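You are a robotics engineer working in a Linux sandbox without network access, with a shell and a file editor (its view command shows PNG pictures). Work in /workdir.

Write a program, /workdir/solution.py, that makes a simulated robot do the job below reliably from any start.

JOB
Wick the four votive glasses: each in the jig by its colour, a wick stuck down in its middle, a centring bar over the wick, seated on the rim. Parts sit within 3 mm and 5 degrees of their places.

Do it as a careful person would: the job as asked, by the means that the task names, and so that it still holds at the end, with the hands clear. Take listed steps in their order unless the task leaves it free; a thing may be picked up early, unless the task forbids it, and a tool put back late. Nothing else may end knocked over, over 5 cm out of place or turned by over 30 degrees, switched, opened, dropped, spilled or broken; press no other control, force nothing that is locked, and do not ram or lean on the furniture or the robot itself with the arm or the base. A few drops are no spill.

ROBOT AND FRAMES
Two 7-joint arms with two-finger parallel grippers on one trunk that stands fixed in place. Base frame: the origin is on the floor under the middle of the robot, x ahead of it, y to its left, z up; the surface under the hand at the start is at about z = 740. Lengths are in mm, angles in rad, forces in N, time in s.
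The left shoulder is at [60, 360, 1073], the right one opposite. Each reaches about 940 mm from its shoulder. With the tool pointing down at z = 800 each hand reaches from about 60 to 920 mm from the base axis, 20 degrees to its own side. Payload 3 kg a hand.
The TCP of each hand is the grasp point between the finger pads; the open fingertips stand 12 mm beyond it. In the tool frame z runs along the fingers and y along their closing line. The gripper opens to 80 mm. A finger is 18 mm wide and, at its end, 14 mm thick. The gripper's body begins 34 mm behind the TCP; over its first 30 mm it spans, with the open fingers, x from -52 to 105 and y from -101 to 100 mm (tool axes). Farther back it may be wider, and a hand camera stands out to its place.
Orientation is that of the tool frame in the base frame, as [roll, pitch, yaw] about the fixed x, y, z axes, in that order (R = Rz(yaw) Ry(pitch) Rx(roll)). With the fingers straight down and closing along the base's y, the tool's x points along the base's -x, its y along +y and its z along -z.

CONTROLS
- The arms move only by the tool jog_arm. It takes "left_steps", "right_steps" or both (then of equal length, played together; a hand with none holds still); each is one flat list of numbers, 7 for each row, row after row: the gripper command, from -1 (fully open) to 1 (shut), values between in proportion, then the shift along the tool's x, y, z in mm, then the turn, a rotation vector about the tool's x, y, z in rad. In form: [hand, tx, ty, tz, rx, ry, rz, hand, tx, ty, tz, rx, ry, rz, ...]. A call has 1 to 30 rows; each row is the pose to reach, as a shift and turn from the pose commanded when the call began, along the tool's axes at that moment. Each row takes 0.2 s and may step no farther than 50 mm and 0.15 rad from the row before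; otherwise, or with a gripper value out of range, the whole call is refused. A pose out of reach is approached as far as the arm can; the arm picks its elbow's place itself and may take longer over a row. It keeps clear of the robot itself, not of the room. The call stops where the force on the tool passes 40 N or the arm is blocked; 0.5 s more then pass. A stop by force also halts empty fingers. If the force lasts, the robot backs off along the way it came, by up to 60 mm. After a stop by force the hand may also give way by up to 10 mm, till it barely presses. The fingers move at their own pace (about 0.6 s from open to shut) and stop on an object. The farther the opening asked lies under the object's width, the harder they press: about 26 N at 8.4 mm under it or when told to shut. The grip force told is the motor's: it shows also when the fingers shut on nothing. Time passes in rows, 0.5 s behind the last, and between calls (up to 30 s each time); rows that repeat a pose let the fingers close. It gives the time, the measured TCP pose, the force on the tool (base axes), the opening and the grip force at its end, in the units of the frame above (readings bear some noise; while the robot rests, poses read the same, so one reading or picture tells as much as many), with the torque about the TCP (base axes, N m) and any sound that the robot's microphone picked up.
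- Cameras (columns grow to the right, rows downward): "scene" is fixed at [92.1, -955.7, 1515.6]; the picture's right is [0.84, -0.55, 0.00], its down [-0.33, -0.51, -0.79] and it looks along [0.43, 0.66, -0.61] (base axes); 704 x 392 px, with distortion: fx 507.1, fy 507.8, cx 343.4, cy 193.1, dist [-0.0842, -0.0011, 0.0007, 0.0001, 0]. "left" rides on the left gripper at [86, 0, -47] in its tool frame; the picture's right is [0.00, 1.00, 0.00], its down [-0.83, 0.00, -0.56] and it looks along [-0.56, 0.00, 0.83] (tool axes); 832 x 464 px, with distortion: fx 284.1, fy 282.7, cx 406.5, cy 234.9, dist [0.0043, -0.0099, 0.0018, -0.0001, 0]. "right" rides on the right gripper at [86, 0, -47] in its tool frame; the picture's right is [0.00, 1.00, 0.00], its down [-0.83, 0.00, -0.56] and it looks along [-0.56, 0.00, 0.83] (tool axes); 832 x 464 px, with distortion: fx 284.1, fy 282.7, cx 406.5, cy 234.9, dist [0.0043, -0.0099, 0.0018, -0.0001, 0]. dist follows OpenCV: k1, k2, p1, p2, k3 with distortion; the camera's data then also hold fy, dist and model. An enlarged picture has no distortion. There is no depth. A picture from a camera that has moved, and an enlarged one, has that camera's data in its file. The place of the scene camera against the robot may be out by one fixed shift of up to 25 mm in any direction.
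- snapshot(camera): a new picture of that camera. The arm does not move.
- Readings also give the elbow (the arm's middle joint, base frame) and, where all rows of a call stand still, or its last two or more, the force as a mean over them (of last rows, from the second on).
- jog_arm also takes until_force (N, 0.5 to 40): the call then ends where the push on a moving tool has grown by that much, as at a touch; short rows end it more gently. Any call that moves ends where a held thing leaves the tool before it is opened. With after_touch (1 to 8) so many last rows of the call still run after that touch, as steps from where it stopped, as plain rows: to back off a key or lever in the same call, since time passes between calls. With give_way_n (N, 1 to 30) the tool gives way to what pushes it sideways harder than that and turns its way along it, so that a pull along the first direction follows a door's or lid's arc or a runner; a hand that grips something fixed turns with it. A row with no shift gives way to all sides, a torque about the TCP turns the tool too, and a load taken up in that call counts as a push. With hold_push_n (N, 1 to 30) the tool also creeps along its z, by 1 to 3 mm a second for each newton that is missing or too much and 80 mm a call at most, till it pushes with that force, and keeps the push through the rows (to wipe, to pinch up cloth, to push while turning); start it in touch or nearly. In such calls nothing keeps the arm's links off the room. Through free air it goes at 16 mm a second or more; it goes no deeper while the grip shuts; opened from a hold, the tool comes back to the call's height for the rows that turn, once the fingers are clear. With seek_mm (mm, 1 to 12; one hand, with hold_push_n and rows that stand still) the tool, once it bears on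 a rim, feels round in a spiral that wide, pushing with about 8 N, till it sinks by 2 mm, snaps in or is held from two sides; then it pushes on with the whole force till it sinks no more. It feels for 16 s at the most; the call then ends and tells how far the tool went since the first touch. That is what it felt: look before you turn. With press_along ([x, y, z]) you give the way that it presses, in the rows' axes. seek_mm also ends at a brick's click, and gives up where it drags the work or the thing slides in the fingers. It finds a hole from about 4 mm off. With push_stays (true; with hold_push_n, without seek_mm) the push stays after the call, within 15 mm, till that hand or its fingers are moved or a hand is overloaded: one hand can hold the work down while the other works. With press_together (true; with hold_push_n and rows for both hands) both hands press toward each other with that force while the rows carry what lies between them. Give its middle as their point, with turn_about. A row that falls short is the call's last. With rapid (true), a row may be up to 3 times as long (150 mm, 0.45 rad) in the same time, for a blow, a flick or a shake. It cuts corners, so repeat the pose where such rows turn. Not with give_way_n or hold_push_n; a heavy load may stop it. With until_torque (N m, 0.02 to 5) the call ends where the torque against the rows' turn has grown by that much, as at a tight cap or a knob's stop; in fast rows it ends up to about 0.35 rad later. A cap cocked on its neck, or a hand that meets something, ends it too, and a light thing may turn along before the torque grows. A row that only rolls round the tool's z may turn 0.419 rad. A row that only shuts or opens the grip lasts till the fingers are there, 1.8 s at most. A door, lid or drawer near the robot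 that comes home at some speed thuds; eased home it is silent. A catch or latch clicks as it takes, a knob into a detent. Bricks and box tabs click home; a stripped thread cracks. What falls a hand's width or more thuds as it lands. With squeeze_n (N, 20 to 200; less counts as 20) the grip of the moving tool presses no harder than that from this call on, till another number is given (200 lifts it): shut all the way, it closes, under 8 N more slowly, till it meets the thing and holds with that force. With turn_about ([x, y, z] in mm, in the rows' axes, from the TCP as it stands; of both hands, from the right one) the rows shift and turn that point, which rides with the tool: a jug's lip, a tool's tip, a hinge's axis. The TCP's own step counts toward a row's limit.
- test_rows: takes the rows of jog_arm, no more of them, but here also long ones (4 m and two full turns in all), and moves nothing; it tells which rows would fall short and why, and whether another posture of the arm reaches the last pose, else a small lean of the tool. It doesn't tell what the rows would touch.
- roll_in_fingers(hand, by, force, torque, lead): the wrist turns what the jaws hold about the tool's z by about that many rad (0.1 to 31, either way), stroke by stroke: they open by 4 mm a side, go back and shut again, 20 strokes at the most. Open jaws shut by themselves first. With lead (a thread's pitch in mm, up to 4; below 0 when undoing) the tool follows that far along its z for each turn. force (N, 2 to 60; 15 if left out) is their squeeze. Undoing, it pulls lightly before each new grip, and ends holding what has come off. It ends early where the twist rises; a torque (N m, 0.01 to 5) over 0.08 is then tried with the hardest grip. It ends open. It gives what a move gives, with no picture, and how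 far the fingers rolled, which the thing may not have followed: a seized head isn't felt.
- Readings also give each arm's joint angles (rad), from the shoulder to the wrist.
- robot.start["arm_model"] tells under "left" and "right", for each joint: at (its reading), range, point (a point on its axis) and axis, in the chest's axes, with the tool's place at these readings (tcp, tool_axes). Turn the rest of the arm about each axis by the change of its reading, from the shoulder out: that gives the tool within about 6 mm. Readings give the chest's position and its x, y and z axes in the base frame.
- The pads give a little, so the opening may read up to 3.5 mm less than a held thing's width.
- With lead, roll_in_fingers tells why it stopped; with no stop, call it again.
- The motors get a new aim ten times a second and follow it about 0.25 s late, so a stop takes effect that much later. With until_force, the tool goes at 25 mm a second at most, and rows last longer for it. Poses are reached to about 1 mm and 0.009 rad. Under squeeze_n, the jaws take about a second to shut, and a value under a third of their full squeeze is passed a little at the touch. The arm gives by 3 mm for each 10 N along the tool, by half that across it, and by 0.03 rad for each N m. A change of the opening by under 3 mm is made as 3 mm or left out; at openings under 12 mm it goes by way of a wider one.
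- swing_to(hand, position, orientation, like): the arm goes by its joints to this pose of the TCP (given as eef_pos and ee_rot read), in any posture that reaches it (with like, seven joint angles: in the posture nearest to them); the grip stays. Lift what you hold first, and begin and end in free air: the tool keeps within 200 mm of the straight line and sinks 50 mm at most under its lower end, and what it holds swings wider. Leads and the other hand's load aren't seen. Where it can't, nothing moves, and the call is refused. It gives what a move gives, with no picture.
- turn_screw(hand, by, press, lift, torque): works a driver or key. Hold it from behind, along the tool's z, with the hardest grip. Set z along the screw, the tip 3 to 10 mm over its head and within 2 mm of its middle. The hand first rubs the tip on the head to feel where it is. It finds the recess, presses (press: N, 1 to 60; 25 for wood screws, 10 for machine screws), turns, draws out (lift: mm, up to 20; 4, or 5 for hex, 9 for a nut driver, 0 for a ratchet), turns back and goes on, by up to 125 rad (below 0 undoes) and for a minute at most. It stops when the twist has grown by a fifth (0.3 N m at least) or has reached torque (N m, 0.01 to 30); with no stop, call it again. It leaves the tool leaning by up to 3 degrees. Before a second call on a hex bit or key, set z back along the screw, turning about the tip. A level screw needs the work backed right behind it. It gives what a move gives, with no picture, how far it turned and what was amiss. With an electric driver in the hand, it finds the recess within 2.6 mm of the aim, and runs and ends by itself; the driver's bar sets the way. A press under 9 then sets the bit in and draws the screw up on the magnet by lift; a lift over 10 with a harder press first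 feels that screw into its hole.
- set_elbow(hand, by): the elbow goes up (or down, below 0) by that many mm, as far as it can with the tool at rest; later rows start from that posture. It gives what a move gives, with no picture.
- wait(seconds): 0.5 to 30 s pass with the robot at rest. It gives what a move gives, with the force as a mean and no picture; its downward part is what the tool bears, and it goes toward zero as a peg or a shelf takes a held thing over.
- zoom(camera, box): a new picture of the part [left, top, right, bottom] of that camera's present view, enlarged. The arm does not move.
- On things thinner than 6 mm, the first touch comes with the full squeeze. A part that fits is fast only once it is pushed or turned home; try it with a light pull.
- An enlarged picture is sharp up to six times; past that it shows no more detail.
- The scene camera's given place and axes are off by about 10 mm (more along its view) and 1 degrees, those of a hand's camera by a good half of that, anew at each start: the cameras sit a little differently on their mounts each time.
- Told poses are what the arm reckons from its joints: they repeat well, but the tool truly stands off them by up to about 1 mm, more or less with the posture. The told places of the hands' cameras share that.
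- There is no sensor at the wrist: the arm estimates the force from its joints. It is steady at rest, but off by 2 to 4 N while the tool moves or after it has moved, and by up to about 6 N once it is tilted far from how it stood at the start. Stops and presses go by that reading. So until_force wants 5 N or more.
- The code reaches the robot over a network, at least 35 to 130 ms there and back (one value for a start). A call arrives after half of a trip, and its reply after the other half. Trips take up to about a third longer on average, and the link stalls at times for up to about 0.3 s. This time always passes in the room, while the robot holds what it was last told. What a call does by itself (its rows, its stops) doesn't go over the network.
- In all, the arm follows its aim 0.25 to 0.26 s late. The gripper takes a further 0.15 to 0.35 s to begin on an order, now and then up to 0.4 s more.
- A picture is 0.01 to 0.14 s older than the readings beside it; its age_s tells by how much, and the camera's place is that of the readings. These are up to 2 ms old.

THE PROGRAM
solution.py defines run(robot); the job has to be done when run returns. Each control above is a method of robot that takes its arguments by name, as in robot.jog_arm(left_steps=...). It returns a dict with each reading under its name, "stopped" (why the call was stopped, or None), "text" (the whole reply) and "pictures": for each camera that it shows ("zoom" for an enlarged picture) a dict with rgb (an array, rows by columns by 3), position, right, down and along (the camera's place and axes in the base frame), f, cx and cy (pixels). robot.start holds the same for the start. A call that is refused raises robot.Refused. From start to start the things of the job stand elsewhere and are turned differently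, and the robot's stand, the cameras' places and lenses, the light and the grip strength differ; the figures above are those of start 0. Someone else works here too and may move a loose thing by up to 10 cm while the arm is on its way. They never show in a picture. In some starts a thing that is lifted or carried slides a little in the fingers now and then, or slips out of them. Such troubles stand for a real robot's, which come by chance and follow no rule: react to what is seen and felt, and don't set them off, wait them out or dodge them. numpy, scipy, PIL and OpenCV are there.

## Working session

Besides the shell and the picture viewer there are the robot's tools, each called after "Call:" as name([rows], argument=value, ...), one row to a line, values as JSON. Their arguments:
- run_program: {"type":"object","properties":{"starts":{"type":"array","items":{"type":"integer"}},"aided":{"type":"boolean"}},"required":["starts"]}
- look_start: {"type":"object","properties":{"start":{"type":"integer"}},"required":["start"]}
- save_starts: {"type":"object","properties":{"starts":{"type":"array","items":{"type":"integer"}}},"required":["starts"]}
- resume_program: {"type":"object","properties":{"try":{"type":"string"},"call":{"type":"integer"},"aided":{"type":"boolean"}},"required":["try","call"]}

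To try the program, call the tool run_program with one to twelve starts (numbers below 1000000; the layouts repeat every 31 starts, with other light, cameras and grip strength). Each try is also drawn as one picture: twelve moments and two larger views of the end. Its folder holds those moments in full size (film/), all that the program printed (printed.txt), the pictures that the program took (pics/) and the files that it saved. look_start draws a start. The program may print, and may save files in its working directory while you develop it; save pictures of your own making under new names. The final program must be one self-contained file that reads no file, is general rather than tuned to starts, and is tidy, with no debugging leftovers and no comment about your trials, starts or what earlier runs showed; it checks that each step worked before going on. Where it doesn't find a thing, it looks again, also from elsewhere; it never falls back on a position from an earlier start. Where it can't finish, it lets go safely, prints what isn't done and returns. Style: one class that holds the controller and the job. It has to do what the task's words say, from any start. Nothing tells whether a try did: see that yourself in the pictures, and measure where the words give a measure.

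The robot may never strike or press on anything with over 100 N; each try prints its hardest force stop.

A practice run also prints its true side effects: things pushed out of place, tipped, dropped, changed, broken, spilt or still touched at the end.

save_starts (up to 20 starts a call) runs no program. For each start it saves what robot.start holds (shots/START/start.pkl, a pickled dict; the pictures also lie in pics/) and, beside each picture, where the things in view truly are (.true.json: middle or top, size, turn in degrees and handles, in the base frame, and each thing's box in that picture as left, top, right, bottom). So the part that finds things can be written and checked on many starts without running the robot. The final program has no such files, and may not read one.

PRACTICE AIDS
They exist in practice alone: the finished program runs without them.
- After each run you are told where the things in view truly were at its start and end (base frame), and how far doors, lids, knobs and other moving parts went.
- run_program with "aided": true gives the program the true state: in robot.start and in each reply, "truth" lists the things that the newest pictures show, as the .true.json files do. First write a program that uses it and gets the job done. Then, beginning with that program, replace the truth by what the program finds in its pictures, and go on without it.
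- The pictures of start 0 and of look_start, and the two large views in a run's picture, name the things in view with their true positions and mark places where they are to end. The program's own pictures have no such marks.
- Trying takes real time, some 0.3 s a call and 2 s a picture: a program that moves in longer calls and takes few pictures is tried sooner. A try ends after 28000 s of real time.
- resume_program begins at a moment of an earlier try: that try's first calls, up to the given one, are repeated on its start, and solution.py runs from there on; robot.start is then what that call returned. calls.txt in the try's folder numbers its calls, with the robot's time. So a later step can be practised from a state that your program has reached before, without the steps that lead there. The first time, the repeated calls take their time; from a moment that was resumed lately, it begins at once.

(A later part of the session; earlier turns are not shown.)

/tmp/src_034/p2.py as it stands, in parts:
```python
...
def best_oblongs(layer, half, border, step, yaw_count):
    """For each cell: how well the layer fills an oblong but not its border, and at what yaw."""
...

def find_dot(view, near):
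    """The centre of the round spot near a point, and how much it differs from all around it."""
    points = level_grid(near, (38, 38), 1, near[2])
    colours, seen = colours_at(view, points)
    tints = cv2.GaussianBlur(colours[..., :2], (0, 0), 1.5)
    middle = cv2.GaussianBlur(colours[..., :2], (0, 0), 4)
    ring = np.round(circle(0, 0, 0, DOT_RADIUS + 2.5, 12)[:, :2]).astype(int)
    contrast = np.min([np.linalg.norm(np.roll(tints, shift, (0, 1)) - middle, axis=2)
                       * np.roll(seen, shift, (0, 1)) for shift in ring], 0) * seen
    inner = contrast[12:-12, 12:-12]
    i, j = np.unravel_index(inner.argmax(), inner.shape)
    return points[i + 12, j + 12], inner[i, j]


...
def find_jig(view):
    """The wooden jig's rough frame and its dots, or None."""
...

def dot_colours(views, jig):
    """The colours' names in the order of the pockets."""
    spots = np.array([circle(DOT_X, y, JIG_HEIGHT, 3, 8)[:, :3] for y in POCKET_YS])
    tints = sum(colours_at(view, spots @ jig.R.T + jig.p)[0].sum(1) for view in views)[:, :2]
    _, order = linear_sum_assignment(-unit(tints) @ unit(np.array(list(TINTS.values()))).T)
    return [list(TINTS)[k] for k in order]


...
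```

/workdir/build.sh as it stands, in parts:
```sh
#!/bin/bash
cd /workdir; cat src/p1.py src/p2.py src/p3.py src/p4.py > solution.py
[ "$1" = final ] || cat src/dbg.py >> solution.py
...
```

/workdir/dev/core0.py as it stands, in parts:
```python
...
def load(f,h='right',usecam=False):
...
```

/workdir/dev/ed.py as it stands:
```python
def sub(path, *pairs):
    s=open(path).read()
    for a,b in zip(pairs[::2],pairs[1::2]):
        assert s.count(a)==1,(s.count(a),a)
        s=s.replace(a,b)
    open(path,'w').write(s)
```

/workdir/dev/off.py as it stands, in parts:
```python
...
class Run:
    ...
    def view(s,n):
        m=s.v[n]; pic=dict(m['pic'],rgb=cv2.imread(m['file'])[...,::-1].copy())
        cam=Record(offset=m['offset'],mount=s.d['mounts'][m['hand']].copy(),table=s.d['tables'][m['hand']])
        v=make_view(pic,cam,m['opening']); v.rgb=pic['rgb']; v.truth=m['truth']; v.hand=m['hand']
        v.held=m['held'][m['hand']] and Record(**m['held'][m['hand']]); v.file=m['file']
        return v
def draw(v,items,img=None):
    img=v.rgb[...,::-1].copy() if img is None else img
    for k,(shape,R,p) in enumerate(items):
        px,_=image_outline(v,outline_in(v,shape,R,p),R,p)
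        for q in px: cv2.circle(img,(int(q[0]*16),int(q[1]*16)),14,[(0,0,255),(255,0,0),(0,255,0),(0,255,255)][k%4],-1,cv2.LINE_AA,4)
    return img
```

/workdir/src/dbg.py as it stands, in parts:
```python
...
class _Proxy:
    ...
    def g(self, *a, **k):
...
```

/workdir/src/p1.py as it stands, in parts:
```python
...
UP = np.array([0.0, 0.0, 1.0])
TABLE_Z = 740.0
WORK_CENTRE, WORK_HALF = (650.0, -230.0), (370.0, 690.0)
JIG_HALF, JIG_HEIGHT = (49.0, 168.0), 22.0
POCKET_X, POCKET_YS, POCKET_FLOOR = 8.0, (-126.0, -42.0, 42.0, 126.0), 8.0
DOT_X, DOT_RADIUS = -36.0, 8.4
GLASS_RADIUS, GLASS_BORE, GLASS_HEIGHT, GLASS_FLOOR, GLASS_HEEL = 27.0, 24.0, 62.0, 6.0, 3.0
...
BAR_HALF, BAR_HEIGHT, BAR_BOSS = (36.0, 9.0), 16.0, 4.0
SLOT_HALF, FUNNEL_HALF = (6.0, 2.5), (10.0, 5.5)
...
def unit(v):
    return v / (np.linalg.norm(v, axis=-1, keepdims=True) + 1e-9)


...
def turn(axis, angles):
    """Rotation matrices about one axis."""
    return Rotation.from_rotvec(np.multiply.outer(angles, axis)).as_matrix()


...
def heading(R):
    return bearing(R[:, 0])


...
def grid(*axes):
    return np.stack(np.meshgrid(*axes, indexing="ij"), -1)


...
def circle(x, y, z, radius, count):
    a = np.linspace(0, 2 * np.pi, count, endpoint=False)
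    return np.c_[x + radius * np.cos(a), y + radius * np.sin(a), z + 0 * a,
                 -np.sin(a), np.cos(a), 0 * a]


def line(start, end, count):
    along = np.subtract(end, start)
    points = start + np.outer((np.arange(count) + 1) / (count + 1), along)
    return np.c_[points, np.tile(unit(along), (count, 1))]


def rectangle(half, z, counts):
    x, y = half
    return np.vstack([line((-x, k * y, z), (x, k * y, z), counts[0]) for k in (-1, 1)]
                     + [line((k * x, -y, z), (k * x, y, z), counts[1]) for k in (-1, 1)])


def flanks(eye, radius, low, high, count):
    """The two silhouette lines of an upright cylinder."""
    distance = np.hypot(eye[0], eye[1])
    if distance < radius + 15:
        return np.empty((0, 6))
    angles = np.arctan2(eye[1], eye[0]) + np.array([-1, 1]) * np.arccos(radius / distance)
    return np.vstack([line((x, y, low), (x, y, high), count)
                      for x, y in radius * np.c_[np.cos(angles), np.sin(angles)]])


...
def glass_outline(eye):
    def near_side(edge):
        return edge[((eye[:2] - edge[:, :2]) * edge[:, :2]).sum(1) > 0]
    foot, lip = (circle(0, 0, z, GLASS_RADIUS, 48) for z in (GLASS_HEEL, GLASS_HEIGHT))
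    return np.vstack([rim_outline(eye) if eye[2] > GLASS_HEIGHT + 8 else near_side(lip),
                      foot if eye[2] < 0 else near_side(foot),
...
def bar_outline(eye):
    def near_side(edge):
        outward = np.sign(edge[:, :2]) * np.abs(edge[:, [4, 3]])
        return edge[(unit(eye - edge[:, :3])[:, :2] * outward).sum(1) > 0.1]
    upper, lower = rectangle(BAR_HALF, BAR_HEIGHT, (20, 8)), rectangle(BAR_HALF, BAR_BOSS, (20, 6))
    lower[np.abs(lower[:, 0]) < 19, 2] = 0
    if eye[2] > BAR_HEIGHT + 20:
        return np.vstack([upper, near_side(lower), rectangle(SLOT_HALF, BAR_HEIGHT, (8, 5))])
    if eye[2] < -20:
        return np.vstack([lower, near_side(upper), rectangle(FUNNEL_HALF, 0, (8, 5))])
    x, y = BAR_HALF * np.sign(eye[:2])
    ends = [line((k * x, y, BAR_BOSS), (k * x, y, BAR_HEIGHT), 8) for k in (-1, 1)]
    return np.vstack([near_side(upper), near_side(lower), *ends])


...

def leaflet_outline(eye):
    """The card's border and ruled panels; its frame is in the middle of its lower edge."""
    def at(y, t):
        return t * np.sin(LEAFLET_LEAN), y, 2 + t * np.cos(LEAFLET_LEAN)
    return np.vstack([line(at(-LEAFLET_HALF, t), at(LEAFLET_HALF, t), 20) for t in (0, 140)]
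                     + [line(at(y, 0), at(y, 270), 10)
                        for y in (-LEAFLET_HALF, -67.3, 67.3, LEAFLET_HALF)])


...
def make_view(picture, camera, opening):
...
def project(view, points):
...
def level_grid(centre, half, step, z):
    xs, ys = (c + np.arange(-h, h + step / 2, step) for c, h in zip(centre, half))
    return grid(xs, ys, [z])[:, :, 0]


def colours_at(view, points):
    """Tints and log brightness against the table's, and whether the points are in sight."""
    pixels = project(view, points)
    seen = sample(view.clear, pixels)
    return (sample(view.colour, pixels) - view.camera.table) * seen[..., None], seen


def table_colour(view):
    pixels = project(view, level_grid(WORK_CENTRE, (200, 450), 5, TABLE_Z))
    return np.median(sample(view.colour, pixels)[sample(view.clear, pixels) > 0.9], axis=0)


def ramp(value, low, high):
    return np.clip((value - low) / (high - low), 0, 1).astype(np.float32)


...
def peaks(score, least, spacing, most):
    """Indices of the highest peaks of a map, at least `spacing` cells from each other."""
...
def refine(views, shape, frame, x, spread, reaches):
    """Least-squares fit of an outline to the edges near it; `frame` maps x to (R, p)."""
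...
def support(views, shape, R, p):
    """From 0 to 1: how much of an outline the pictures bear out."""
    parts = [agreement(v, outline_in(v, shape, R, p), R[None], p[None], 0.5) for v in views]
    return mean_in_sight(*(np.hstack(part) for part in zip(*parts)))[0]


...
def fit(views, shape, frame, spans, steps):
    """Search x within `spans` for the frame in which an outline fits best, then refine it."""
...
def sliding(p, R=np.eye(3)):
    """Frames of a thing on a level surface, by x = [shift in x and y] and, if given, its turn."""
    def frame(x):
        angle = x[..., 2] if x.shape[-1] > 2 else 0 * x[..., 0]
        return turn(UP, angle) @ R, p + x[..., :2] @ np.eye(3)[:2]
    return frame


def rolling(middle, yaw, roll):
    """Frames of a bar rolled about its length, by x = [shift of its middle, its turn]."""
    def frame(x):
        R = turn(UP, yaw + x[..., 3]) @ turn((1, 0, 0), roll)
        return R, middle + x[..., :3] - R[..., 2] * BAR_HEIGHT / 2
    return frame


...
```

Call:
run_program(starts=[485,486,487,488,489,490,491,492], aided=true)

```text
start 485: the program ran to its end; ended at 460 s after 282 calls; force stops 0; side effects: none; picture: runs/037_start485/film.png
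truly, at the start (base frame, mm): green votive glass middle [800.0, 133.0, 771.0], turned 122.0 degrees; votive wick middle [504.0, -532.0, 790.0], turned -76.0 degrees; centring bar middle [480.0, -634.0, 748.0], turned 98.0 degrees; pink votive glass middle [478.0, -164.0, 771.0], turned 43.0 degrees; votive wick middle [556.0, -519.0, 790.0], turned -76.0 degrees; centring bar middle [750.0, -529.0, 748.0], turned -97.0 degrees; blue votive glass middle [541.0, 135.0, 771.0], turned 18.0 degrees; votive wick middle [608.0, -505.0, 790.0], turned -76.0 degrees; centring bar middle [616.0, -679.0, 748.0], turned -95.0 degrees; yellow votive glass middle [759.0, -56.0, 771.0], turned 9.0 degrees; votive wick middle [660.0, -492.0, 790.0], turned -76.0 degrees; centring bar middle [824.0, -623.0, 748.0], turned -120.0 degrees; release board middle [581.0, -512.0, 742.0], turned -76.0 degrees; leaflet middle [919.0, -349.0, 873.0], turned -86.0 degrees
truly, at the end (base frame, mm): green votive glass middle [621.0, -127.0, 779.0], turned 102.0 degrees; votive wick middle [504.0, -532.0, 790.0], turned -76.0 degrees; centring bar middle [621.0, -128.0, 814.0], turned 0.0 degrees; pink votive glass middle [621.0, -211.0, 779.0], turned 33.0 degrees; votive wick middle [556.0, -519.0, 790.0], turned -76.0 degrees; centring bar middle [668.0, -522.0, 753.0], turned -118.0 degrees; blue votive glass middle [621.0, -295.0, 779.0], turned -33.0 degrees; votive wick middle [608.0, -505.0, 790.0], turned -76.0 degrees; centring bar middle [620.0, -296.0, 814.0], turned -180.0 degrees; yellow votive glass middle [620.0, -379.0, 779.0], turned -11.0 degrees; votive wick middle [637.0, -544.0, 748.0], turned -113.0 degrees; centring bar middle [621.0, -210.0, 814.0], turned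 -180.0 degrees; release board middle [581.0, -512.0, 742.0], turned -76.0 degrees; leaflet middle [919.0, -349.0, 873.0], turned -86.0 degrees
Trying again: dropped bar 1.
Trying again: dropped bar 2.
Trying again: dropped bar 3.
Trying again: dropped bar 4.
Trying again: the right hand cannot get at a bar.
Trying again: no bar was found within reach.
Trying again: the right hand cannot get at a bar.
Trying again: no bar was found within reach.
Trying again: the right hand cannot get at a bar.
Trying again: no bar was found within reach.
Giving up: the right hand cannot get at a bar.
Not done: yellow wick stuck down, yellow bar on the rim, blue wick stuck down, pink wick stuck down, green wick stuck down.

start 486: the program ran to its end; ended at 58 s after 40 calls; force stops 0; side effects: none; picture: runs/037_start486/film.png
truly, at the start (base frame, mm): green votive glass middle [691.0, 216.0, 771.0], turned -8.0 degrees; votive wick middle [675.0, -331.0, 790.0], turned -93.0 degrees; centring bar middle [557.0, -407.0, 748.0], turned 115.0 degrees; pink votive glass middle [573.0, 133.0, 771.0], turned 143.0 degrees; votive wick middle [729.0, -334.0, 790.0], turned -93.0 degrees; centring bar middle [629.0, -593.0, 748.0], turned 13.0 degrees; blue votive glass middle [459.0, 246.0, 771.0], turned 40.0 degrees; votive wick middle [783.0, -338.0, 790.0], turned -93.0 degrees; centring bar middle [805.0, -500.0, 748.0], turned -123.0 degrees; yellow votive glass middle [698.0, 106.0, 771.0], turned 66.0 degrees; votive wick middle [837.0, -341.0, 790.0], turned -93.0 degrees; centring bar middle [727.0, -597.0, 748.0], turned -10.0 degrees; leaflet middle [890.0, -61.0, 873.0], turned -89.0 degrees; release board middle [755.0, -336.0, 742.0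], turned -93.0 degrees
truly, at the end (base frame, mm): green votive glass middle [691.0, 216.0, 771.0], turned -8.0 degrees; votive wick middle [675.0, -331.0, 790.0], turned -93.0 degrees; centring bar middle [557.0, -407.0, 748.0], turned 115.0 degrees; pink votive glass middle [573.0, 133.0, 771.0], turned 143.0 degrees; votive wick middle [729.0, -334.0, 790.0], turned -93.0 degrees; centring bar middle [629.0, -593.0, 748.0], turned 13.0 degrees; blue votive glass middle [459.0, 246.0, 771.0], turned 40.0 degrees; votive wick middle [783.0, -338.0, 790.0], turned -93.0 degrees; centring bar middle [805.0, -500.0, 748.0], turned -123.0 degrees; yellow votive glass middle [698.0, 106.0, 771.0], turned 66.0 degrees; votive wick middle [837.0, -341.0, 790.0], turned -93.0 degrees; centring bar middle [727.0, -597.0, 748.0], turned -10.0 degrees; leaflet middle [890.0, -61.0, 873.0], turned -89.0 degrees; release board middle [755.0, -336.0, 742.0], turned -93.0 degrees
Giving up: the right camera could not be calibrated on the jig.
Not done: all of the job.

start 487: the program ran to its end; ended at 623 s after 367 calls; force stops 0; side effects: none; picture: runs/037_start487/film.png
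truly, at the start (base frame, mm): green votive glass middle [789.0, 242.0, 771.0], turned -10.0 degrees; votive wick middle [708.0, -419.0, 790.0], turned -84.0 degrees; centring bar middle [562.0, -411.0, 748.0], turned -173.0 degrees; pink votive glass middle [533.0, 64.0, 771.0], turned -66.0 degrees; votive wick middle [762.0, -413.0, 790.0], turned -84.0 degrees; centring bar middle [507.0, -553.0, 748.0], turned -57.0 degrees; blue votive glass middle [573.0, 154.0, 771.0], turned -29.0 degrees; votive wick middle [816.0, -407.0, 790.0], turned -84.0 degrees; centring bar middle [811.0, -528.0, 748.0], turned -97.0 degrees; yellow votive glass middle [762.0, 36.0, 771.0], turned 161.0 degrees; votive wick middle [869.0, -401.0, 790.0], turned -84.0 degrees; centring bar middle [672.0, -508.0, 748.0], turned -122.0 degrees; leaflet middle [943.0, -109.0, 873.0], turned -96.0 degrees
truly, at the end (base frame, mm): green votive glass middle [620.0, -27.0, 779.0], turned -29.0 degrees; votive wick middle [708.0, -419.0, 790.0], turned -84.0 degrees; centring bar middle [621.0, -26.0, 814.0], turned 180.0 degrees; pink votive glass middle [621.0, -111.0, 779.0], turned -76.0 degrees; votive wick middle [762.0, -413.0, 790.0], turned -84.0 degrees; centring bar middle [621.0, -279.0, 814.0], turned 0.0 degrees; blue votive glass middle [620.0, -195.0, 779.0], turned -90.0 degrees; votive wick middle [816.0, -407.0, 790.0], turned -84.0 degrees; centring bar middle [620.0, -195.0, 814.0], turned 0.0 degrees; yellow votive glass middle [621.0, -279.0, 779.0], turned 141.0 degrees; votive wick middle [869.0, -401.0, 790.0], turned -84.0 degrees; centring bar middle [621.0, -111.0, 814.0], turned 180.0 degrees; release board middle [788.0, -410.0, 742.0], turned -84.0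 degrees; leaflet middle [943.0, -109.0, 873.0], turned -96.0 degrees
Trying again: a glass is no longer where it was seen.
Trying again: dropped bar 1.
Trying again: dropped bar 2.
Trying again: dropped bar 3.
Trying again: a bar could not be stood up at one go.
Trying again: a bar is no longer where it was seen.
Trying again: dropped bar 4.
Trying again: a bar could not be stood up at one go.
Not done: yellow wick stuck down, blue wick stuck down, pink wick stuck down, green wick stuck down.

start 488: the program ran to its end; ended at 487 s after 291 calls; force stops 0; side effects: none; picture: runs/037_start488/film.png
truly, at the start (base frame, mm): green votive glass middle [684.0, 254.0, 771.0], turned 45.0 degrees; votive wick middle [629.0, -353.0, 790.0], turned -87.0 degrees; centring bar middle [514.0, -364.0, 748.0], turned -95.0 degrees; pink votive glass middle [519.0, 44.0, 771.0], turned 148.0 degrees; votive wick middle [683.0, -351.0, 790.0], turned -87.0 degrees; centring bar middle [641.0, -536.0, 748.0], turned -112.0 degrees; blue votive glass middle [460.0, 306.0, 771.0], turned -12.0 degrees; votive wick middle [737.0, -348.0, 790.0], turned -87.0 degrees; centring bar middle [718.0, -444.0, 748.0], turned -94.0 degrees; yellow votive glass middle [768.0, 163.0, 771.0], turned -73.0 degrees; votive wick middle [791.0, -346.0, 790.0], turned -87.0 degrees; centring bar middle [791.0, -503.0, 748.0], turned 48.0 degrees
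truly, at the end (base frame, mm): green votive glass middle [671.0, 23.0, 779.0], turned 25.0 degrees; votive wick middle [629.0, -353.0, 790.0], turned -87.0 degrees; centring bar middle [671.0, -145.0, 814.0], turned 0.0 degrees; pink votive glass middle [671.0, -61.0, 779.0], turned 128.0 degrees; votive wick middle [683.0, -351.0, 790.0], turned -87.0 degrees; centring bar middle [671.0, 23.0, 814.0], turned 180.0 degrees; blue votive glass middle [671.0, -145.0, 779.0], turned -62.0 degrees; votive wick middle [737.0, -348.0, 790.0], turned -87.0 degrees; centring bar middle [671.0, -61.0, 814.0], turned 180.0 degrees; yellow votive glass middle [670.0, -229.0, 779.0], turned -123.0 degrees; votive wick middle [791.0, -346.0, 790.0], turned -87.0 degrees; centring bar middle [671.0, -229.0, 814.0], turned -180.0 degrees; release board middle [709.0, -350.0, 742.0], turned -87.0 degrees; leaflet middle [970.0, -21.0, 873.0], turned -91.0 degrees
Trying again: dropped bar 1.
Trying again: dropped bar 2.
Trying again: dropped bar 3.
Trying again: dropped bar 4.
Not done: yellow wick stuck down, blue wick stuck down, pink wick stuck down, green wick stuck down.

start 489: the program ran to its end; ended at 471 s after 279 calls; force stops 0; side effects: none; picture: runs/037_start489/film.png
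truly, at the start (base frame, mm): green votive glass middle [767.0, 32.0, 771.0], turned -55.0 degrees; votive wick middle [604.0, -571.0, 790.0], turned -87.0 degrees; centring bar middle [667.0, -748.0, 748.0], turned 109.0 degrees; pink votive glass middle [633.0, 18.0, 771.0], turned -57.0 degrees; votive wick middle [658.0, -569.0, 790.0], turned -87.0 degrees; centring bar middle [849.0, -569.0, 748.0], turned -124.0 degrees; blue votive glass middle [757.0, 125.0, 771.0], turned -29.0 degrees; votive wick middle [712.0, -566.0, 790.0], turned -87.0 degrees; centring bar middle [735.0, -713.0, 748.0], turned -106.0 degrees; yellow votive glass middle [740.0, -83.0, 771.0], turned 15.0 degrees; votive wick middle [766.0, -564.0, 790.0], turned -87.0 degrees; centring bar middle [816.0, -786.0, 748.0], turned 47.0 degrees
truly, at the end (base frame, mm): green votive glass middle [721.0, -177.0, 779.0], turned -65.0 degrees; votive wick middle [604.0, -571.0, 790.0], turned -87.0 degrees; centring bar middle [721.0, -176.0, 814.0], turned -180.0 degrees; pink votive glass middle [721.0, -261.0, 779.0], turned -77.0 degrees; votive wick middle [658.0, -569.0, 790.0], turned -87.0 degrees; centring bar middle [817.0, -424.0, 748.0], turned -107.0 degrees; blue votive glass middle [721.0, -345.0, 779.0], turned -69.0 degrees; votive wick middle [712.0, -566.0, 790.0], turned -87.0 degrees; centring bar middle [721.0, -261.0, 814.0], turned -180.0 degrees; yellow votive glass middle [720.0, -429.0, 779.0], turned -15.0 degrees; votive wick middle [766.0, -564.0, 790.0], turned -87.0 degrees; centring bar middle [721.0, -345.0, 814.0], turned -180.0 degrees; release board middle [684.0, -567.0, 742.0], turned -87.0 degrees; leaflet middle [997.0, -204.0, 873.0], turned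 -100.0 degrees
Trying again: dropped bar 1.
Trying again: dropped bar 2.
Trying again: dropped bar 3.
Trying again: the right hand cannot get at a bar.
Trying again: no bar was found within reach.
Trying again: the right hand cannot get at a bar.
Trying again: no bar was found within reach.
Trying again: the right hand cannot get at a bar.
Trying again: no bar was found within reach.
Giving up: the right hand cannot get at a bar.
Not done: yellow wick stuck down, yellow bar on the rim, blue wick stuck down, pink wick stuck down, green wick stuck down.

start 490: the program ran to its end; ended at 487 s after 307 calls; force stops 0; side effects: none; picture: runs/037_start490/film.png
truly, at the start (base frame, mm): green votive glass middle [849.0, 92.0, 771.0], turned -101.0 degrees; votive wick middle [562.0, -401.0, 790.0], turned -100.0 degrees; centring bar middle [451.0, -628.0, 748.0], turned 118.0 degrees; pink votive glass middle [472.0, 29.0, 771.0], turned -67.0 degrees; votive wick middle [615.0, -410.0, 790.0], turned -100.0 degrees; centring bar middle [659.0, -520.0, 748.0], turned -95.0 degrees; blue votive glass middle [590.0, 108.0, 771.0], turned 79.0 degrees; votive wick middle [668.0, -419.0, 790.0], turned -100.0 degrees; centring bar middle [737.0, -529.0, 748.0], turned -98.0 degrees; yellow votive glass middle [726.0, 63.0, 771.0], turned -22.0 degrees; votive wick middle [722.0, -428.0, 790.0], turned -100.0 degrees; centring bar middle [698.0, -639.0, 748.0], turned 78.0 degrees; leaflet middle [916.0, -183.0, 873.0], turned -90.0 degrees; release board middle [641.0, -415.0, 742.0], turned -100.0 degrees
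truly, at the end (base frame, mm): green votive glass middle [621.0, -27.0, 779.0], turned -122.0 degrees; votive wick middle [562.0, -401.0, 790.0], turned -100.0 degrees; centring bar middle [621.0, -27.0, 814.0], turned 180.0 degrees; pink votive glass middle [621.0, -111.0, 779.0], turned -87.0 degrees; votive wick middle [615.0, -410.0, 790.0], turned -100.0 degrees; centring bar middle [621.0, -111.0, 814.0], turned 180.0 degrees; blue votive glass middle [621.0, -195.0, 779.0], turned 49.0 degrees; votive wick middle [655.0, -420.0, 790.0], turned -114.0 degrees; centring bar middle [621.0, -279.0, 814.0], turned 180.0 degrees; yellow votive glass middle [621.0, -279.0, 779.0], turned -42.0 degrees; votive wick middle [722.0, -428.0, 790.0], turned -100.0 degrees; centring bar middle [620.0, -195.0, 814.0], turned 0.0 degrees; release board middle [641.0, -415.0, 742.0], turned -100.0 degrees; leaflet middle [916.0, -183.0, 873.0], turned -90.0 degrees
Trying again: dropped bar 1.
Trying again: dropped bar 2.
Trying again: dropped bar 3.
Trying again: dropped bar 4.
Not done: yellow wick stuck down, blue wick stuck down, pink wick stuck down, green wick stuck down.

start 491: the program ran to its end; ended at 374 s after 227 calls; force stops 0; side effects: none; picture: runs/037_start491/film.png
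truly, at the start (base frame, mm): green votive glass middle [720.0, 123.0, 771.0], turned 27.0 degrees; votive wick middle [600.0, -573.0, 790.0], turned -90.0 degrees; centring bar middle [447.0, -584.0, 748.0], turned -5.0 degrees; pink votive glass middle [431.0, -66.0, 771.0], turned -33.0 degrees; votive wick middle [654.0, -573.0, 790.0], turned -90.0 degrees; centring bar middle [632.0, -658.0, 748.0], turned -4.0 degrees; blue votive glass middle [550.0, -36.0, 771.0], turned -80.0 degrees; votive wick middle [708.0, -573.0, 790.0], turned -90.0 degrees; centring bar middle [731.0, -667.0, 748.0], turned -94.0 degrees; yellow votive glass middle [641.0, -4.0, 771.0], turned 3.0 degrees; votive wick middle [762.0, -573.0, 790.0], turned -90.0 degrees; centring bar middle [851.0, -753.0, 748.0], turned 51.0 degrees; leaflet middle [823.0, -307.0, 873.0], turned -91.0 degrees; release board middle [680.0, -573.0, 742.0], turned -90.0 degrees
truly, at the end (base frame, mm): green votive glass middle [620.0, -177.0, 779.0], turned 7.0 degrees; votive wick middle [600.0, -573.0, 790.0], turned -90.0 degrees; centring bar middle [619.0, -179.0, 814.0], turned 0.0 degrees; pink votive glass middle [621.0, -261.0, 779.0], turned -63.0 degrees; votive wick middle [654.0, -573.0, 790.0], turned -90.0 degrees; centring bar middle [621.0, -261.0, 814.0], turned -180.0 degrees; blue votive glass middle [621.0, -345.0, 779.0], turned -99.0 degrees; votive wick middle [708.0, -573.0, 790.0], turned -90.0 degrees; centring bar middle [712.0, -611.0, 752.0], turned -118.0 degrees; yellow votive glass middle [621.0, -429.0, 779.0], turned -17.0 degrees; votive wick middle [762.0, -573.0, 790.0], turned -90.0 degrees; centring bar middle [851.0, -753.0, 748.0], turned 51.0 degrees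; release board middle [680.0, -573.0, 742.0], turned -90.0 degrees; leaflet middle [823.0, -307.0, 873.0], turned -91.0 degrees
Trying again: dropped bar 1.
Trying again: dropped bar 2.
Trying again: a bar is no longer where it was seen.
Trying again: a bar is no longer where it was seen.
Trying again: a bar is no longer where it was seen.
Giving up: a bar is no longer where it was seen.
Not done: yellow wick stuck down, yellow bar on the rim, blue wick stuck down, blue bar on the rim, pink wick stuck down, green wick stuck down.

start 492: the program ran to its end; ended at 400 s after 243 calls; force stops 0; side effects: none; picture: runs/037_start492/film.png
truly, at the start (base frame, mm): green votive glass middle [890.0, 46.0, 771.0], turned 38.0 degrees; votive wick middle [686.0, -585.0, 790.0], turned -83.0 degrees; centring bar middle [443.0, -499.0, 748.0], turned -57.0 degrees; pink votive glass middle [539.0, -40.0, 771.0], turned -11.0 degrees; votive wick middle [740.0, -578.0, 790.0], turned -83.0 degrees; centring bar middle [637.0, -722.0, 748.0], turned -123.0 degrees; blue votive glass middle [678.0, 70.0, 771.0], turned 27.0 degrees; votive wick middle [794.0, -571.0, 790.0], turned -83.0 degrees; centring bar middle [623.0, -620.0, 748.0], turned -96.0 degrees; yellow votive glass middle [659.0, -47.0, 771.0], turned -167.0 degrees; votive wick middle [847.0, -565.0, 790.0], turned -83.0 degrees; centring bar middle [686.0, -816.0, 748.0], turned -35.0 degrees; leaflet middle [898.0, -246.0, 873.0], turned -90.0 degrees; release board middle [766.0, -575.0, 742.0], turned -83.0 degrees
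truly, at the end (base frame, mm): green votive glass middle [621.0, -177.0, 779.0], turned -12.0 degrees; votive wick middle [686.0, -585.0, 790.0], turned -83.0 degrees; centring bar middle [620.0, -344.0, 814.0], turned 0.0 degrees; pink votive glass middle [621.0, -261.0, 779.0], turned -31.0 degrees; votive wick middle [740.0, -578.0, 790.0], turned -83.0 degrees; centring bar middle [621.0, -262.0, 814.0], turned -180.0 degrees; blue votive glass middle [621.0, -345.0, 779.0], turned 7.0 degrees; votive wick middle [794.0, -571.0, 790.0], turned -83.0 degrees; centring bar middle [621.0, -430.0, 814.0], turned -180.0 degrees; yellow votive glass middle [621.0, -429.0, 779.0], turned 153.0 degrees; votive wick middle [847.0, -565.0, 790.0], turned -83.0 degrees; centring bar middle [621.0, -176.0, 814.0], turned 0.0 degrees; leaflet middle [898.0, -246.0, 873.0], turned -90.0 degrees; release board middle [766.0, -575.0, 742.0], turned -83.0 degrees
Trying again: dropped bar 1.
Trying again: dropped bar 2.
Trying again: dropped bar 3.
Trying again: dropped bar 4.
Not done: yellow wick stuck down, blue wick stuck down, pink wick stuck down, green wick stuck down.
```

```bash
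cd /workdir; grep -v " jog " runs/037_start486/log.txt | cut -c1-200; python3 - <<'E'
exec(open('/workdir/dev/off.py').read())
r=Run(37,486); print(r.d['jig'], r.d['tables'], list(r.v))
T=[]
for n in list(r.v)[:6]:
    v=r.view(n); v.camera.mount[:]=0
    j=find_jig(v); print(n,v.hand,j and (j.p,np.degrees(heading(j.R)),j.contrast,list(j.dots)))
    T.append(draw(v,[(jig_outline,*r.d['jig'])]))
cv2.imwrite('/tmp/g.png',np.vstack([np.hstack(T[i:i+2]) for i in (0,2)]))
E
```

```text
[0 0.0s r0] clock 13:01:02
[40 57.5s r63] calib [2, 3, 2] [27.74 -8.77 24.96] [-3.88 -1.03  3.96] jig [ 583.36 -133.7   740.  ] 170.67 sup 0.03
[40 57.5s r63] END 0 real 63 cpu 3
(array([[-1., -0.,  0.],
       [ 0., -1.,  0.],
       [ 0.,  0.,  1.]]), array([ 591.  , -127.75,  740.  ])) {'left': array([-0.  , -0.03,  5.38], dtype=float32), 'right': array([-0.  , -0.01,  5.46], dtype=float32)} [7, 11, 14, 17, 20, 24, 27, 30, 34, 37, 40]
7 left (array([ 591.  , -127.75,  740.  ]), np.float64(180.0), np.float32(0.52920693), [np.int64(0), np.int64(1), np.int64(2), np.int64(3)])
11 right None
14 right None
17 right (array([627.33, -94.67, 740.  ]), np.float64(176.99999999999997), np.float32(0.3413125), [np.int64(0), np.int64(2), np.int64(3)])
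20 right (array([624.  , -87.33, 740.  ]), np.float64(5.9999999999999964), np.float32(0.46796125), [np.int64(0), np.int64(2), np.int64(3)])
24 right None
```

View /tmp/g.png

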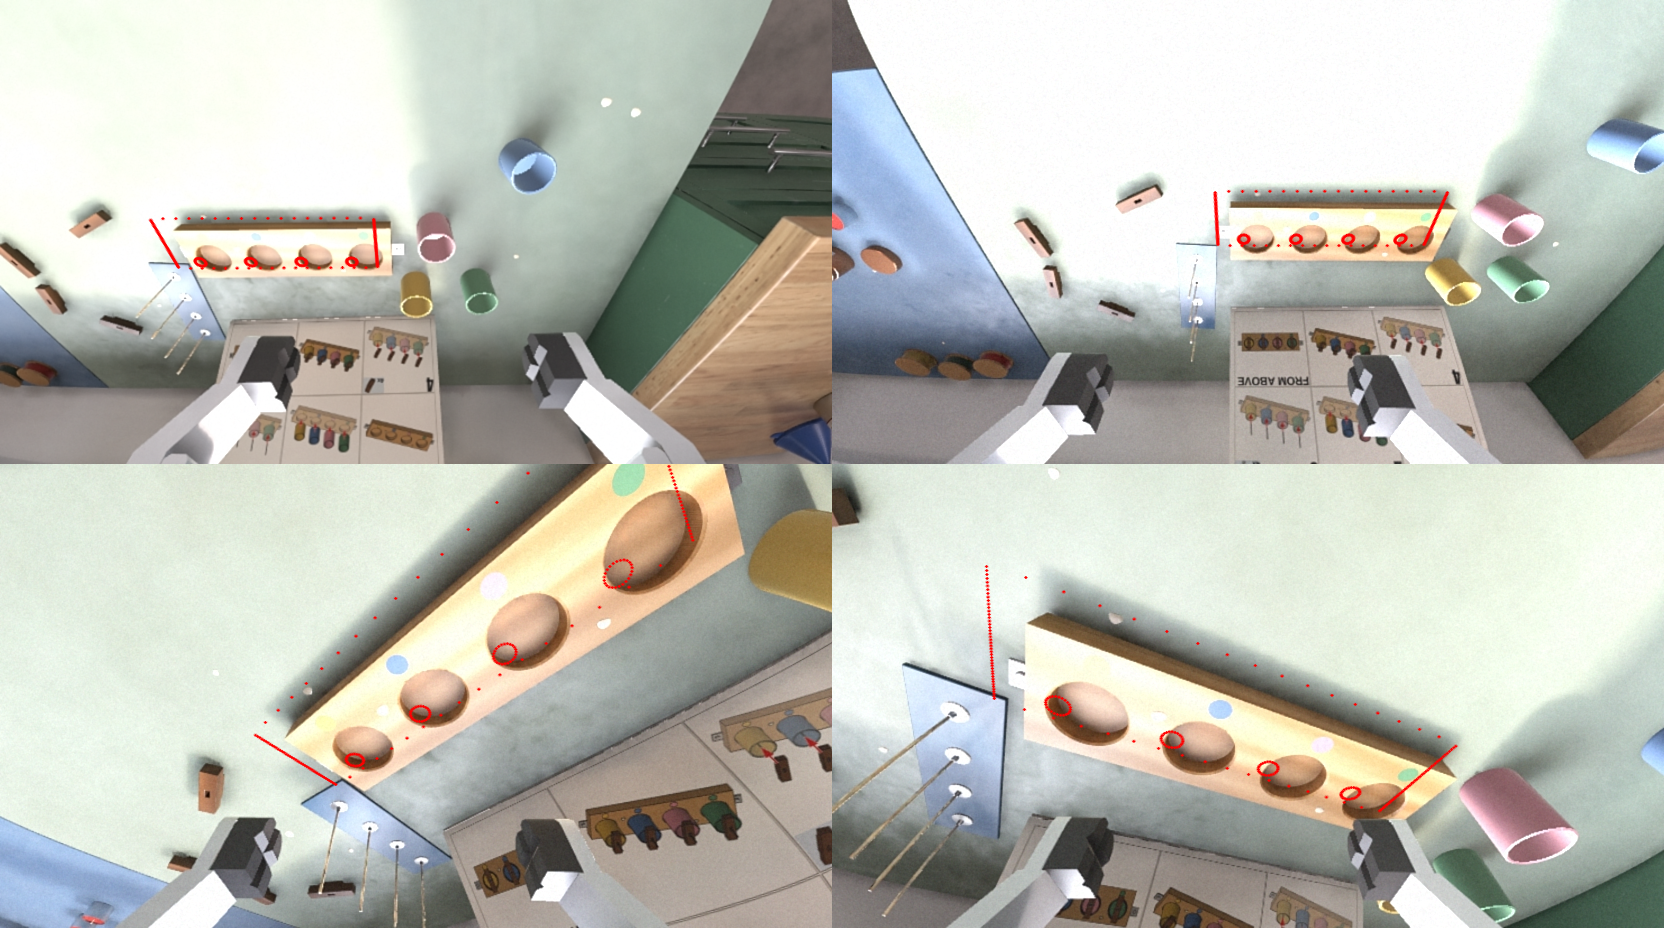

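```bash
cd /workdir; python3 - <<'E'
exec(open('/workdir/dev/off.py').read())
for n,s in ((36,471),(36,472),(36,478)):
    r=Run(n,s); R,p=r.d['jig']; V=[r.view(k) for k in list(r.v)[2:5]]
    for z in (22,20):
        print(s,z,[(rad,round(float(support(V,lambda e:np.vstack([circle(POCKET_X,y,z,rad,32) for y in POCKET_YS]),R,p)),2)) for rad in np.arange(27,33,0.5).tolist()])
    print([(z,round(float(support(V,lambda e:line((-49,-168,z),(-49,168,z),30),R,p)),2)) for z in (-2,-1,0,1,2,3)])
seen={}
for f in sorted(glob.glob('runs/*/dbg.pkl')):
    n,s=int(f[5:8]),int(f.split('start')[1].split('/')[0])
    try:
        r=Run(n,s); k=list(r.v)
        if [r.v[x]['hand'] for x in k[:5]]==['left']+['right']*4 and 'tables' in r.d: seen[s]=n
    except Exception as e: pass
print(len(seen),seen); json.dump(seen,open('dev/seen.json','w'))
E
```

```text
471 22 [(27.0, 0.69), (27.5, 0.79), (28.0, 0.87), (28.5, 0.89), (29.0, 0.86), (29.5, 0.76), (30.0, 0.6), (30.5, 0.42), (31.0, 0.25), (31.5, 0.13), (32.0, 0.05), (32.5, 0.01)]
471 20 [(27.0, 0.84), (27.5, 0.92), (28.0, 0.95), (28.5, 0.94), (29.0, 0.9), (29.5, 0.8), (30.0, 0.63), (30.5, 0.45), (31.0, 0.31), (31.5, 0.2), (32.0, 0.12), (32.5, 0.07)]
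[(-2, 0.85), (-1, 0.9), (0, 0.93), (1, 0.94), (2, 0.93), (3, 0.91)]
472 22 [(27.0, 0.63), (27.5, 0.7), (28.0, 0.76), (28.5, 0.77), (29.0, 0.75), (29.5, 0.66), (30.0, 0.53), (30.5, 0.36), (31.0, 0.21), (31.5, 0.1), (32.0, 0.03), (32.5, -0.0)]
472 20 [(27.0, 0.74), (27.5, 0.82), (28.0, 0.85), (28.5, 0.84), (29.0, 0.78), (29.5, 0.69), (30.0, 0.56), (30.5, 0.42), (31.0, 0.3), (31.5, 0.2), (32.0, 0.13), (32.5, 0.08)]
[(-2, 0.71), (-1, 0.78), (0, 0.83), (1, 0.84), (2, 0.81), (3, 0.76)]
478 22 [(27.0, 0.68), (27.5, 0.77), (28.0, 0.85), (28.5, 0.89), (29.0, 0.87), (29.5, 0.79), (30.0, 0.65), (30.5, 0.46), (31.0, 0.27), (31.5, 0.14), (32.0, 0.06), (32.5, 0.02)]
478 20 [(27.0, 0.84), (27.5, 0.93), (28.0, 0.95), (28.5, 0.94), (29.0, 0.9), (29.5, 0.82), (30.0, 0.65), (30.5, 0.47), (31.0, 0.32), (31.5, 0.22), (32.0, 0.15), (32.5, 0.1)]
[(-2, 0.81), (-1, 0.85), (0, 0.88), (1, 0.9), (2, 0.9), (3, 0.88)]
93 {405: 21, 407: 21, 412: 21, 413: 21, 414: 21, 415: 21, 416: 21, 417: 21, 418: 21, 419: 21, 420: 21, 421: 21, 422: 26, 423: 25, 424: 28, 425: 29, 426: 27, 427: 26, 428: 25, 429: 26, 430: 26, 431: 25, 432: 25, 433: 26, 434: 26, 435: 26, 436: 26, 437: 26, 438: 30, 439: 30, 440: 30, 441: 30, 442: 30, 443: 30, 444: 30, 445: 30, 446: 30, 447: 30, 500: 31, 501: 31, 502: 31, 503: 31, 504: 31, 505: 31, 506: 31, 507: 31, 508: 33, 509: 31, 510: 31, 511: 31, 450: 34, 451: 34, 452: 34, 453: 34, 454: 33, 455: 34, 456: 34, 457: 34, 458: 34, 459: 34, 460: 34, 461: 35, 462: 35, 463: 35, 464: 35, 465: 35, 466: 35, 467: 35, 468: 35, 469: 35, 470: 35, 477: 35, 483: 35, 471: 36, 472: 36, 473: 36, 474: 36, 475: 36, 476: 36, 478: 36, 479: 36, 480: 36, 481: 36, 482: 36, 484: 36, 485: 37, 486: 37, 487: 37, 488: 37, 489: 37, 490: 37, 491: 37, 492: 37}
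```

```bash
cd /workdir; cp -r src /tmp/src_037; python3 - <<'E'
import sys; sys.path.insert(0,'dev')
from ed import sub
sub('src/p1.py','''POCKET_X, POCKET_YS, POCKET_FLOOR = 8.0, (-126.0, -42.0, 42.0, 126.0), 8.0
''','''POCKET_X, POCKET_YS, POCKET_FLOOR, POCKET_RADIUS = 8.0, (-126.0, -42.0, 42.0, 126.0), 8.0, 28.3
''','''def flanks(eye, radius''','''def near_sides(eye, edge):
    """Those sides of a rectangle that face the camera."""
    outward = np.sign(edge[:, :2]) * np.abs(edge[:, [4, 3]])
    return edge[(unit(eye - edge[:, :3])[:, :2] * outward).sum(1) > 0.1]


def flanks(eye, radius''','''    def near_side(edge):
        outward = np.sign(edge[:, :2]) * np.abs(edge[:, [4, 3]])
        return edge[(unit(eye - edge[:, :3])[:, :2] * outward).sum(1) > 0.1]
    upper,''','''    upper,''','''[upper, near_side(lower), rectangle(SLOT_HALF, BAR_HEIGHT, (8, 5))])''','''[upper, near_sides(eye, lower), rectangle(SLOT_HALF, BAR_HEIGHT, (8, 5))])''',
'''[lower, near_side(upper), rect''','''[lower, near_sides(eye, upper), rect''','''[near_side(upper), near_side(lower), *ends]''','''[near_sides(eye, upper), near_sides(eye, lower), *ends]''',
'''def leaflet_outline(eye):''','''def empty_jig_outline(eye):
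    """The jig with its pockets and its foot, which show even where glare pales the dots."""
    top, foot = (rectangle(JIG_HALF, z, (8, 20)) for z in (JIG_HEIGHT, 0))
    return np.vstack([top, near_sides(eye, foot)]
                     + [circle(POCKET_X, y, JIG_HEIGHT - 1, POCKET_RADIUS, 20) for y in POCKET_YS]
                     + [circle(DOT_X, y, JIG_HEIGHT, DOT_RADIUS, 10) for y in POCKET_YS])


def leaflet_outline(eye):''','''def rolling(middle, yaw, roll):
    """Frames of a bar rolled about its length, by x = [shift of its middle, its turn]."""
    def frame(x):
        R = turn(UP, yaw + x[..., 3]) @ turn((1, 0, 0), roll)
        return R, middle + x[..., :3] - R[..., 2] * BAR_HEIGHT / 2
    return frame
''','''def floating(p, R):
    """The same where the level is not known, by x = [shift in x, y and z, turn]."""
    def frame(x):
        return turn(UP, x[..., 3]) @ R, p + x[..., :3]
    return frame
''')
s=open('src/p2.py').read()
a=s.index('def find_dot(view'); b=s.index('def dot_colours(')
s=s[:a]+'''def sight_jig(view, R, p):
    """The jig near a given frame, as a camera shows it before it is calibrated."""
    return fit([view], empty_jig_outline, floating(p, R), (24, 24, 21, 0.05), (4, 4, 7, 0.025))


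def find_jig(view):
    """The wooden jig's rough frame, or None."""
    points = level_grid(WORK_CENTRE, WORK_HALF, 4, TABLE_Z + JIG_HEIGHT)
    colours, _ = colours_at(view, points)
    wood = ramp(colours[..., 0] - colours[..., 1], 0.12, 0.27) * ramp(colours[..., 0], 0.02, 0.1)
    score, yaws = best_oblongs(wood, JIG_HALF, (0, 24), 4, 60)
    for at in peaks(score, 0.2, 30, 4):
        rough = [fit([view], empty_jig_outline,
                     sliding(points[at] - JIG_HEIGHT * UP, turn(UP, yaws[at] + flip)),
                     (48, 48, 0.1), (4, 4, 0.025)) for flip in (0, np.pi)]
        jig = max(rough, key=lambda way: sight_jig(view, way.R, way.p).support)
        if jig.support > 0.4:
            return jig
    return None


def calibrate(sightings):
    """Set a camera's mount from (view, rough jig) pairs; gives the jig as that hand finds it."""
    views = [view for view, _ in sightings]
    camera, first = views[0].camera, sightings[0][1]
    place = sliding(np.r_[first.p[:2], TABLE_Z], first.R)
    spread = np.array([50, 50, 0.3, 10, 10, 10, 0.02, 0.02, 0.02])
    marks = grid((DOT_X, -DOT_X), POCKET_YS, [JIG_HEIGHT]).reshape(-1, 3)
    pixels = np.array([project(view, marks @ jig.R.T + jig.p) for view, jig in sightings])

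    def frame(x):
        camera.mount = x[3:].copy()
        return place(x[:3])

    def misses(x):
        R, p = frame(x)
        return np.r_[([project(v, marks @ R.T + p) for v in views] - pixels).ravel(), x / spread]
    x = least_squares(misses, np.zeros(9), loss="soft_l1", x_scale=spread).x
    x = refine(views, empty_jig_outline, frame, x, spread, (7, 4))
    R, p = frame(refine(views, jig_outline, frame, x, spread, (3, 2, 2)))
    return Record(R=R, p=p, support=min(support([v], empty_jig_outline, R, p) for v in views))


'''+s[b:]
open('src/p2.py','w').write(s)
E
cat > dev/t_jig.py <<'E'
exec(open('/workdir/dev/off.py').read())
seen=json.load(open('dev/seen.json')); gain=float(sys.argv[1]); part=int(sys.argv[2]); step=int(sys.argv[3])
def views(r,ns,gain):
    cams={}; V=[]
    for n in ns:
        m=r.v[n]; pic=dict(m['pic'],rgb=np.clip(cv2.imread(m['file'])[...,::-1]*gain,0,255))
        cam=cams.setdefault(m['hand'],Record(offset=m['offset'],mount=np.zeros(6)))
        v=make_view(pic,cam,m['opening']); v.rgb=pic['rgb'].astype(np.uint8); V.append(v)
        if not hasattr(cam,'table'): cam.table=table_colour(v)
    return V
if __name__=='__main__':
  for s,n in list(seen.items())[part::step]:
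    r=Run(n,s); V=views(r,list(r.v)[:8],gain); t0=time.time(); o=[]
    J=[find_jig(v) for v in V[:2]]
    o+=[j and f'{j.support:.2f} {np.degrees(heading(j.R)):.0f}d {np.linalg.norm(j.p-r.d["jig"][1]):.0f}mm' for j in J]
    if any(J):
        jig=max(filter(None,J),key=lambda j:j.support)
        for h,W in (('right',V[1:5]),('left',V[:1]+V[5:8])):
            if s=='486' and h=='left': continue
            S=[(v,sight_jig(v,jig.R,jig.p)) for v in W]; c=calibrate([x for x in S if x[1].support>0.3]); d=W[0].camera.mount-r.d['mounts'][h]
            o.append(f"{min(j.support for _,j in S):.2f}>{c.support:.2f} dm {np.abs(d[:3]).max():.2f} {np.degrees(np.abs(d[3:]).max()):.2f}")
            if h=='right': o.append(''.join(k[0] for k in dot_colours(W,c))+f" {np.linalg.norm(c.p-r.d['jig'][1]):.2f}")
    print(s,*o,'%.0fs'%(time.time()-t0),sep=' | ',flush=True)
E
export OMP_NUM_THREADS=1 OPENBLAS_NUM_THREADS=1; (timeout 560 python3 dev/t_jig.py 1 0 2 > /tmp/j0.txt 2>&1 & timeout 560 python3 dev/t_jig.py 1 1 2 > /tmp/j1.txt 2>&1; wait); cat /tmp/j0.txt /tmp/j1.txt | sort | sed 's/ | /|/g' > /tmp/j.txt; wc -l /tmp/j.txt; head -12 /tmp/j.txt; grep ^486 /tmp/j.txt
```

```text
93 /tmp/j.txt
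405|0.89 -1d 16mm|0.90 0d 5mm|0.90>0.90 dm 0.01 0.00|ybpg 0.00|0.89>0.89 dm 0.01 0.00|3s
407|0.88 -0d 6mm|0.91 -1d 10mm|0.91>0.92 dm 0.00 0.00|ybpg 0.00|0.89>0.89 dm 0.01 0.00|3s
412|0.92 0d 4mm|0.92 1d 5mm|0.92>0.93 dm 0.00 0.00|ybpg 0.00|0.92>0.92 dm 0.01 0.00|3s
413|0.89 -0d 7mm|0.91 0d 6mm|0.92>0.92 dm 0.01 0.00|ybpg 0.00|0.92>0.92 dm 0.01 0.00|3s
414|0.85 1d 5mm|0.88 1d 3mm|0.91>0.91 dm 0.00 0.00|ybpg 0.00|0.93>0.93 dm 0.00 0.00|3s
415|0.87 -1d 13mm|0.59 -0d 6mm|0.91>0.92 dm 0.13 0.07|ybpg 0.05|0.88>0.88 dm 0.00 0.00|3s
416|0.92 1d 4mm|0.86 0d 7mm|0.87>0.88 dm 0.01 0.00|ybpg 0.00|0.93>0.92 dm 0.01 0.00|3s
417|0.88 -0d 14mm|0.88 -0d 5mm|0.91>0.92 dm 0.01 0.00|ybpg 0.00|0.82>0.83 dm 0.01 0.00|3s
418|0.88 1d 9mm|0.59 0d 3mm|0.80>0.80 dm 0.01 0.00|ybpg 0.00|0.85>0.86 dm 0.00 0.00|3s
419|0.65 1d 10mm|0.92 1d 1mm|0.93>0.93 dm 0.01 0.00|ybpg 0.00|0.89>0.90 dm 0.01 0.00|3s
420|0.86 -0d 5mm|0.84 0d 9mm|0.90>0.90 dm 0.00 0.00|ybpg 0.00|0.92>0.92 dm 0.00 0.00|3s
421|0.90 -0d 8mm|0.86 0d 3mm|0.86>0.87 dm 0.02 0.00|ybpg 0.01|0.90>0.90 dm 0.01 0.00|3s
486|0.86 1d 32mm|0.78 -0d 37mm|0.86>0.87 dm 24.79 4.48|ybpg 32.27|3s
```

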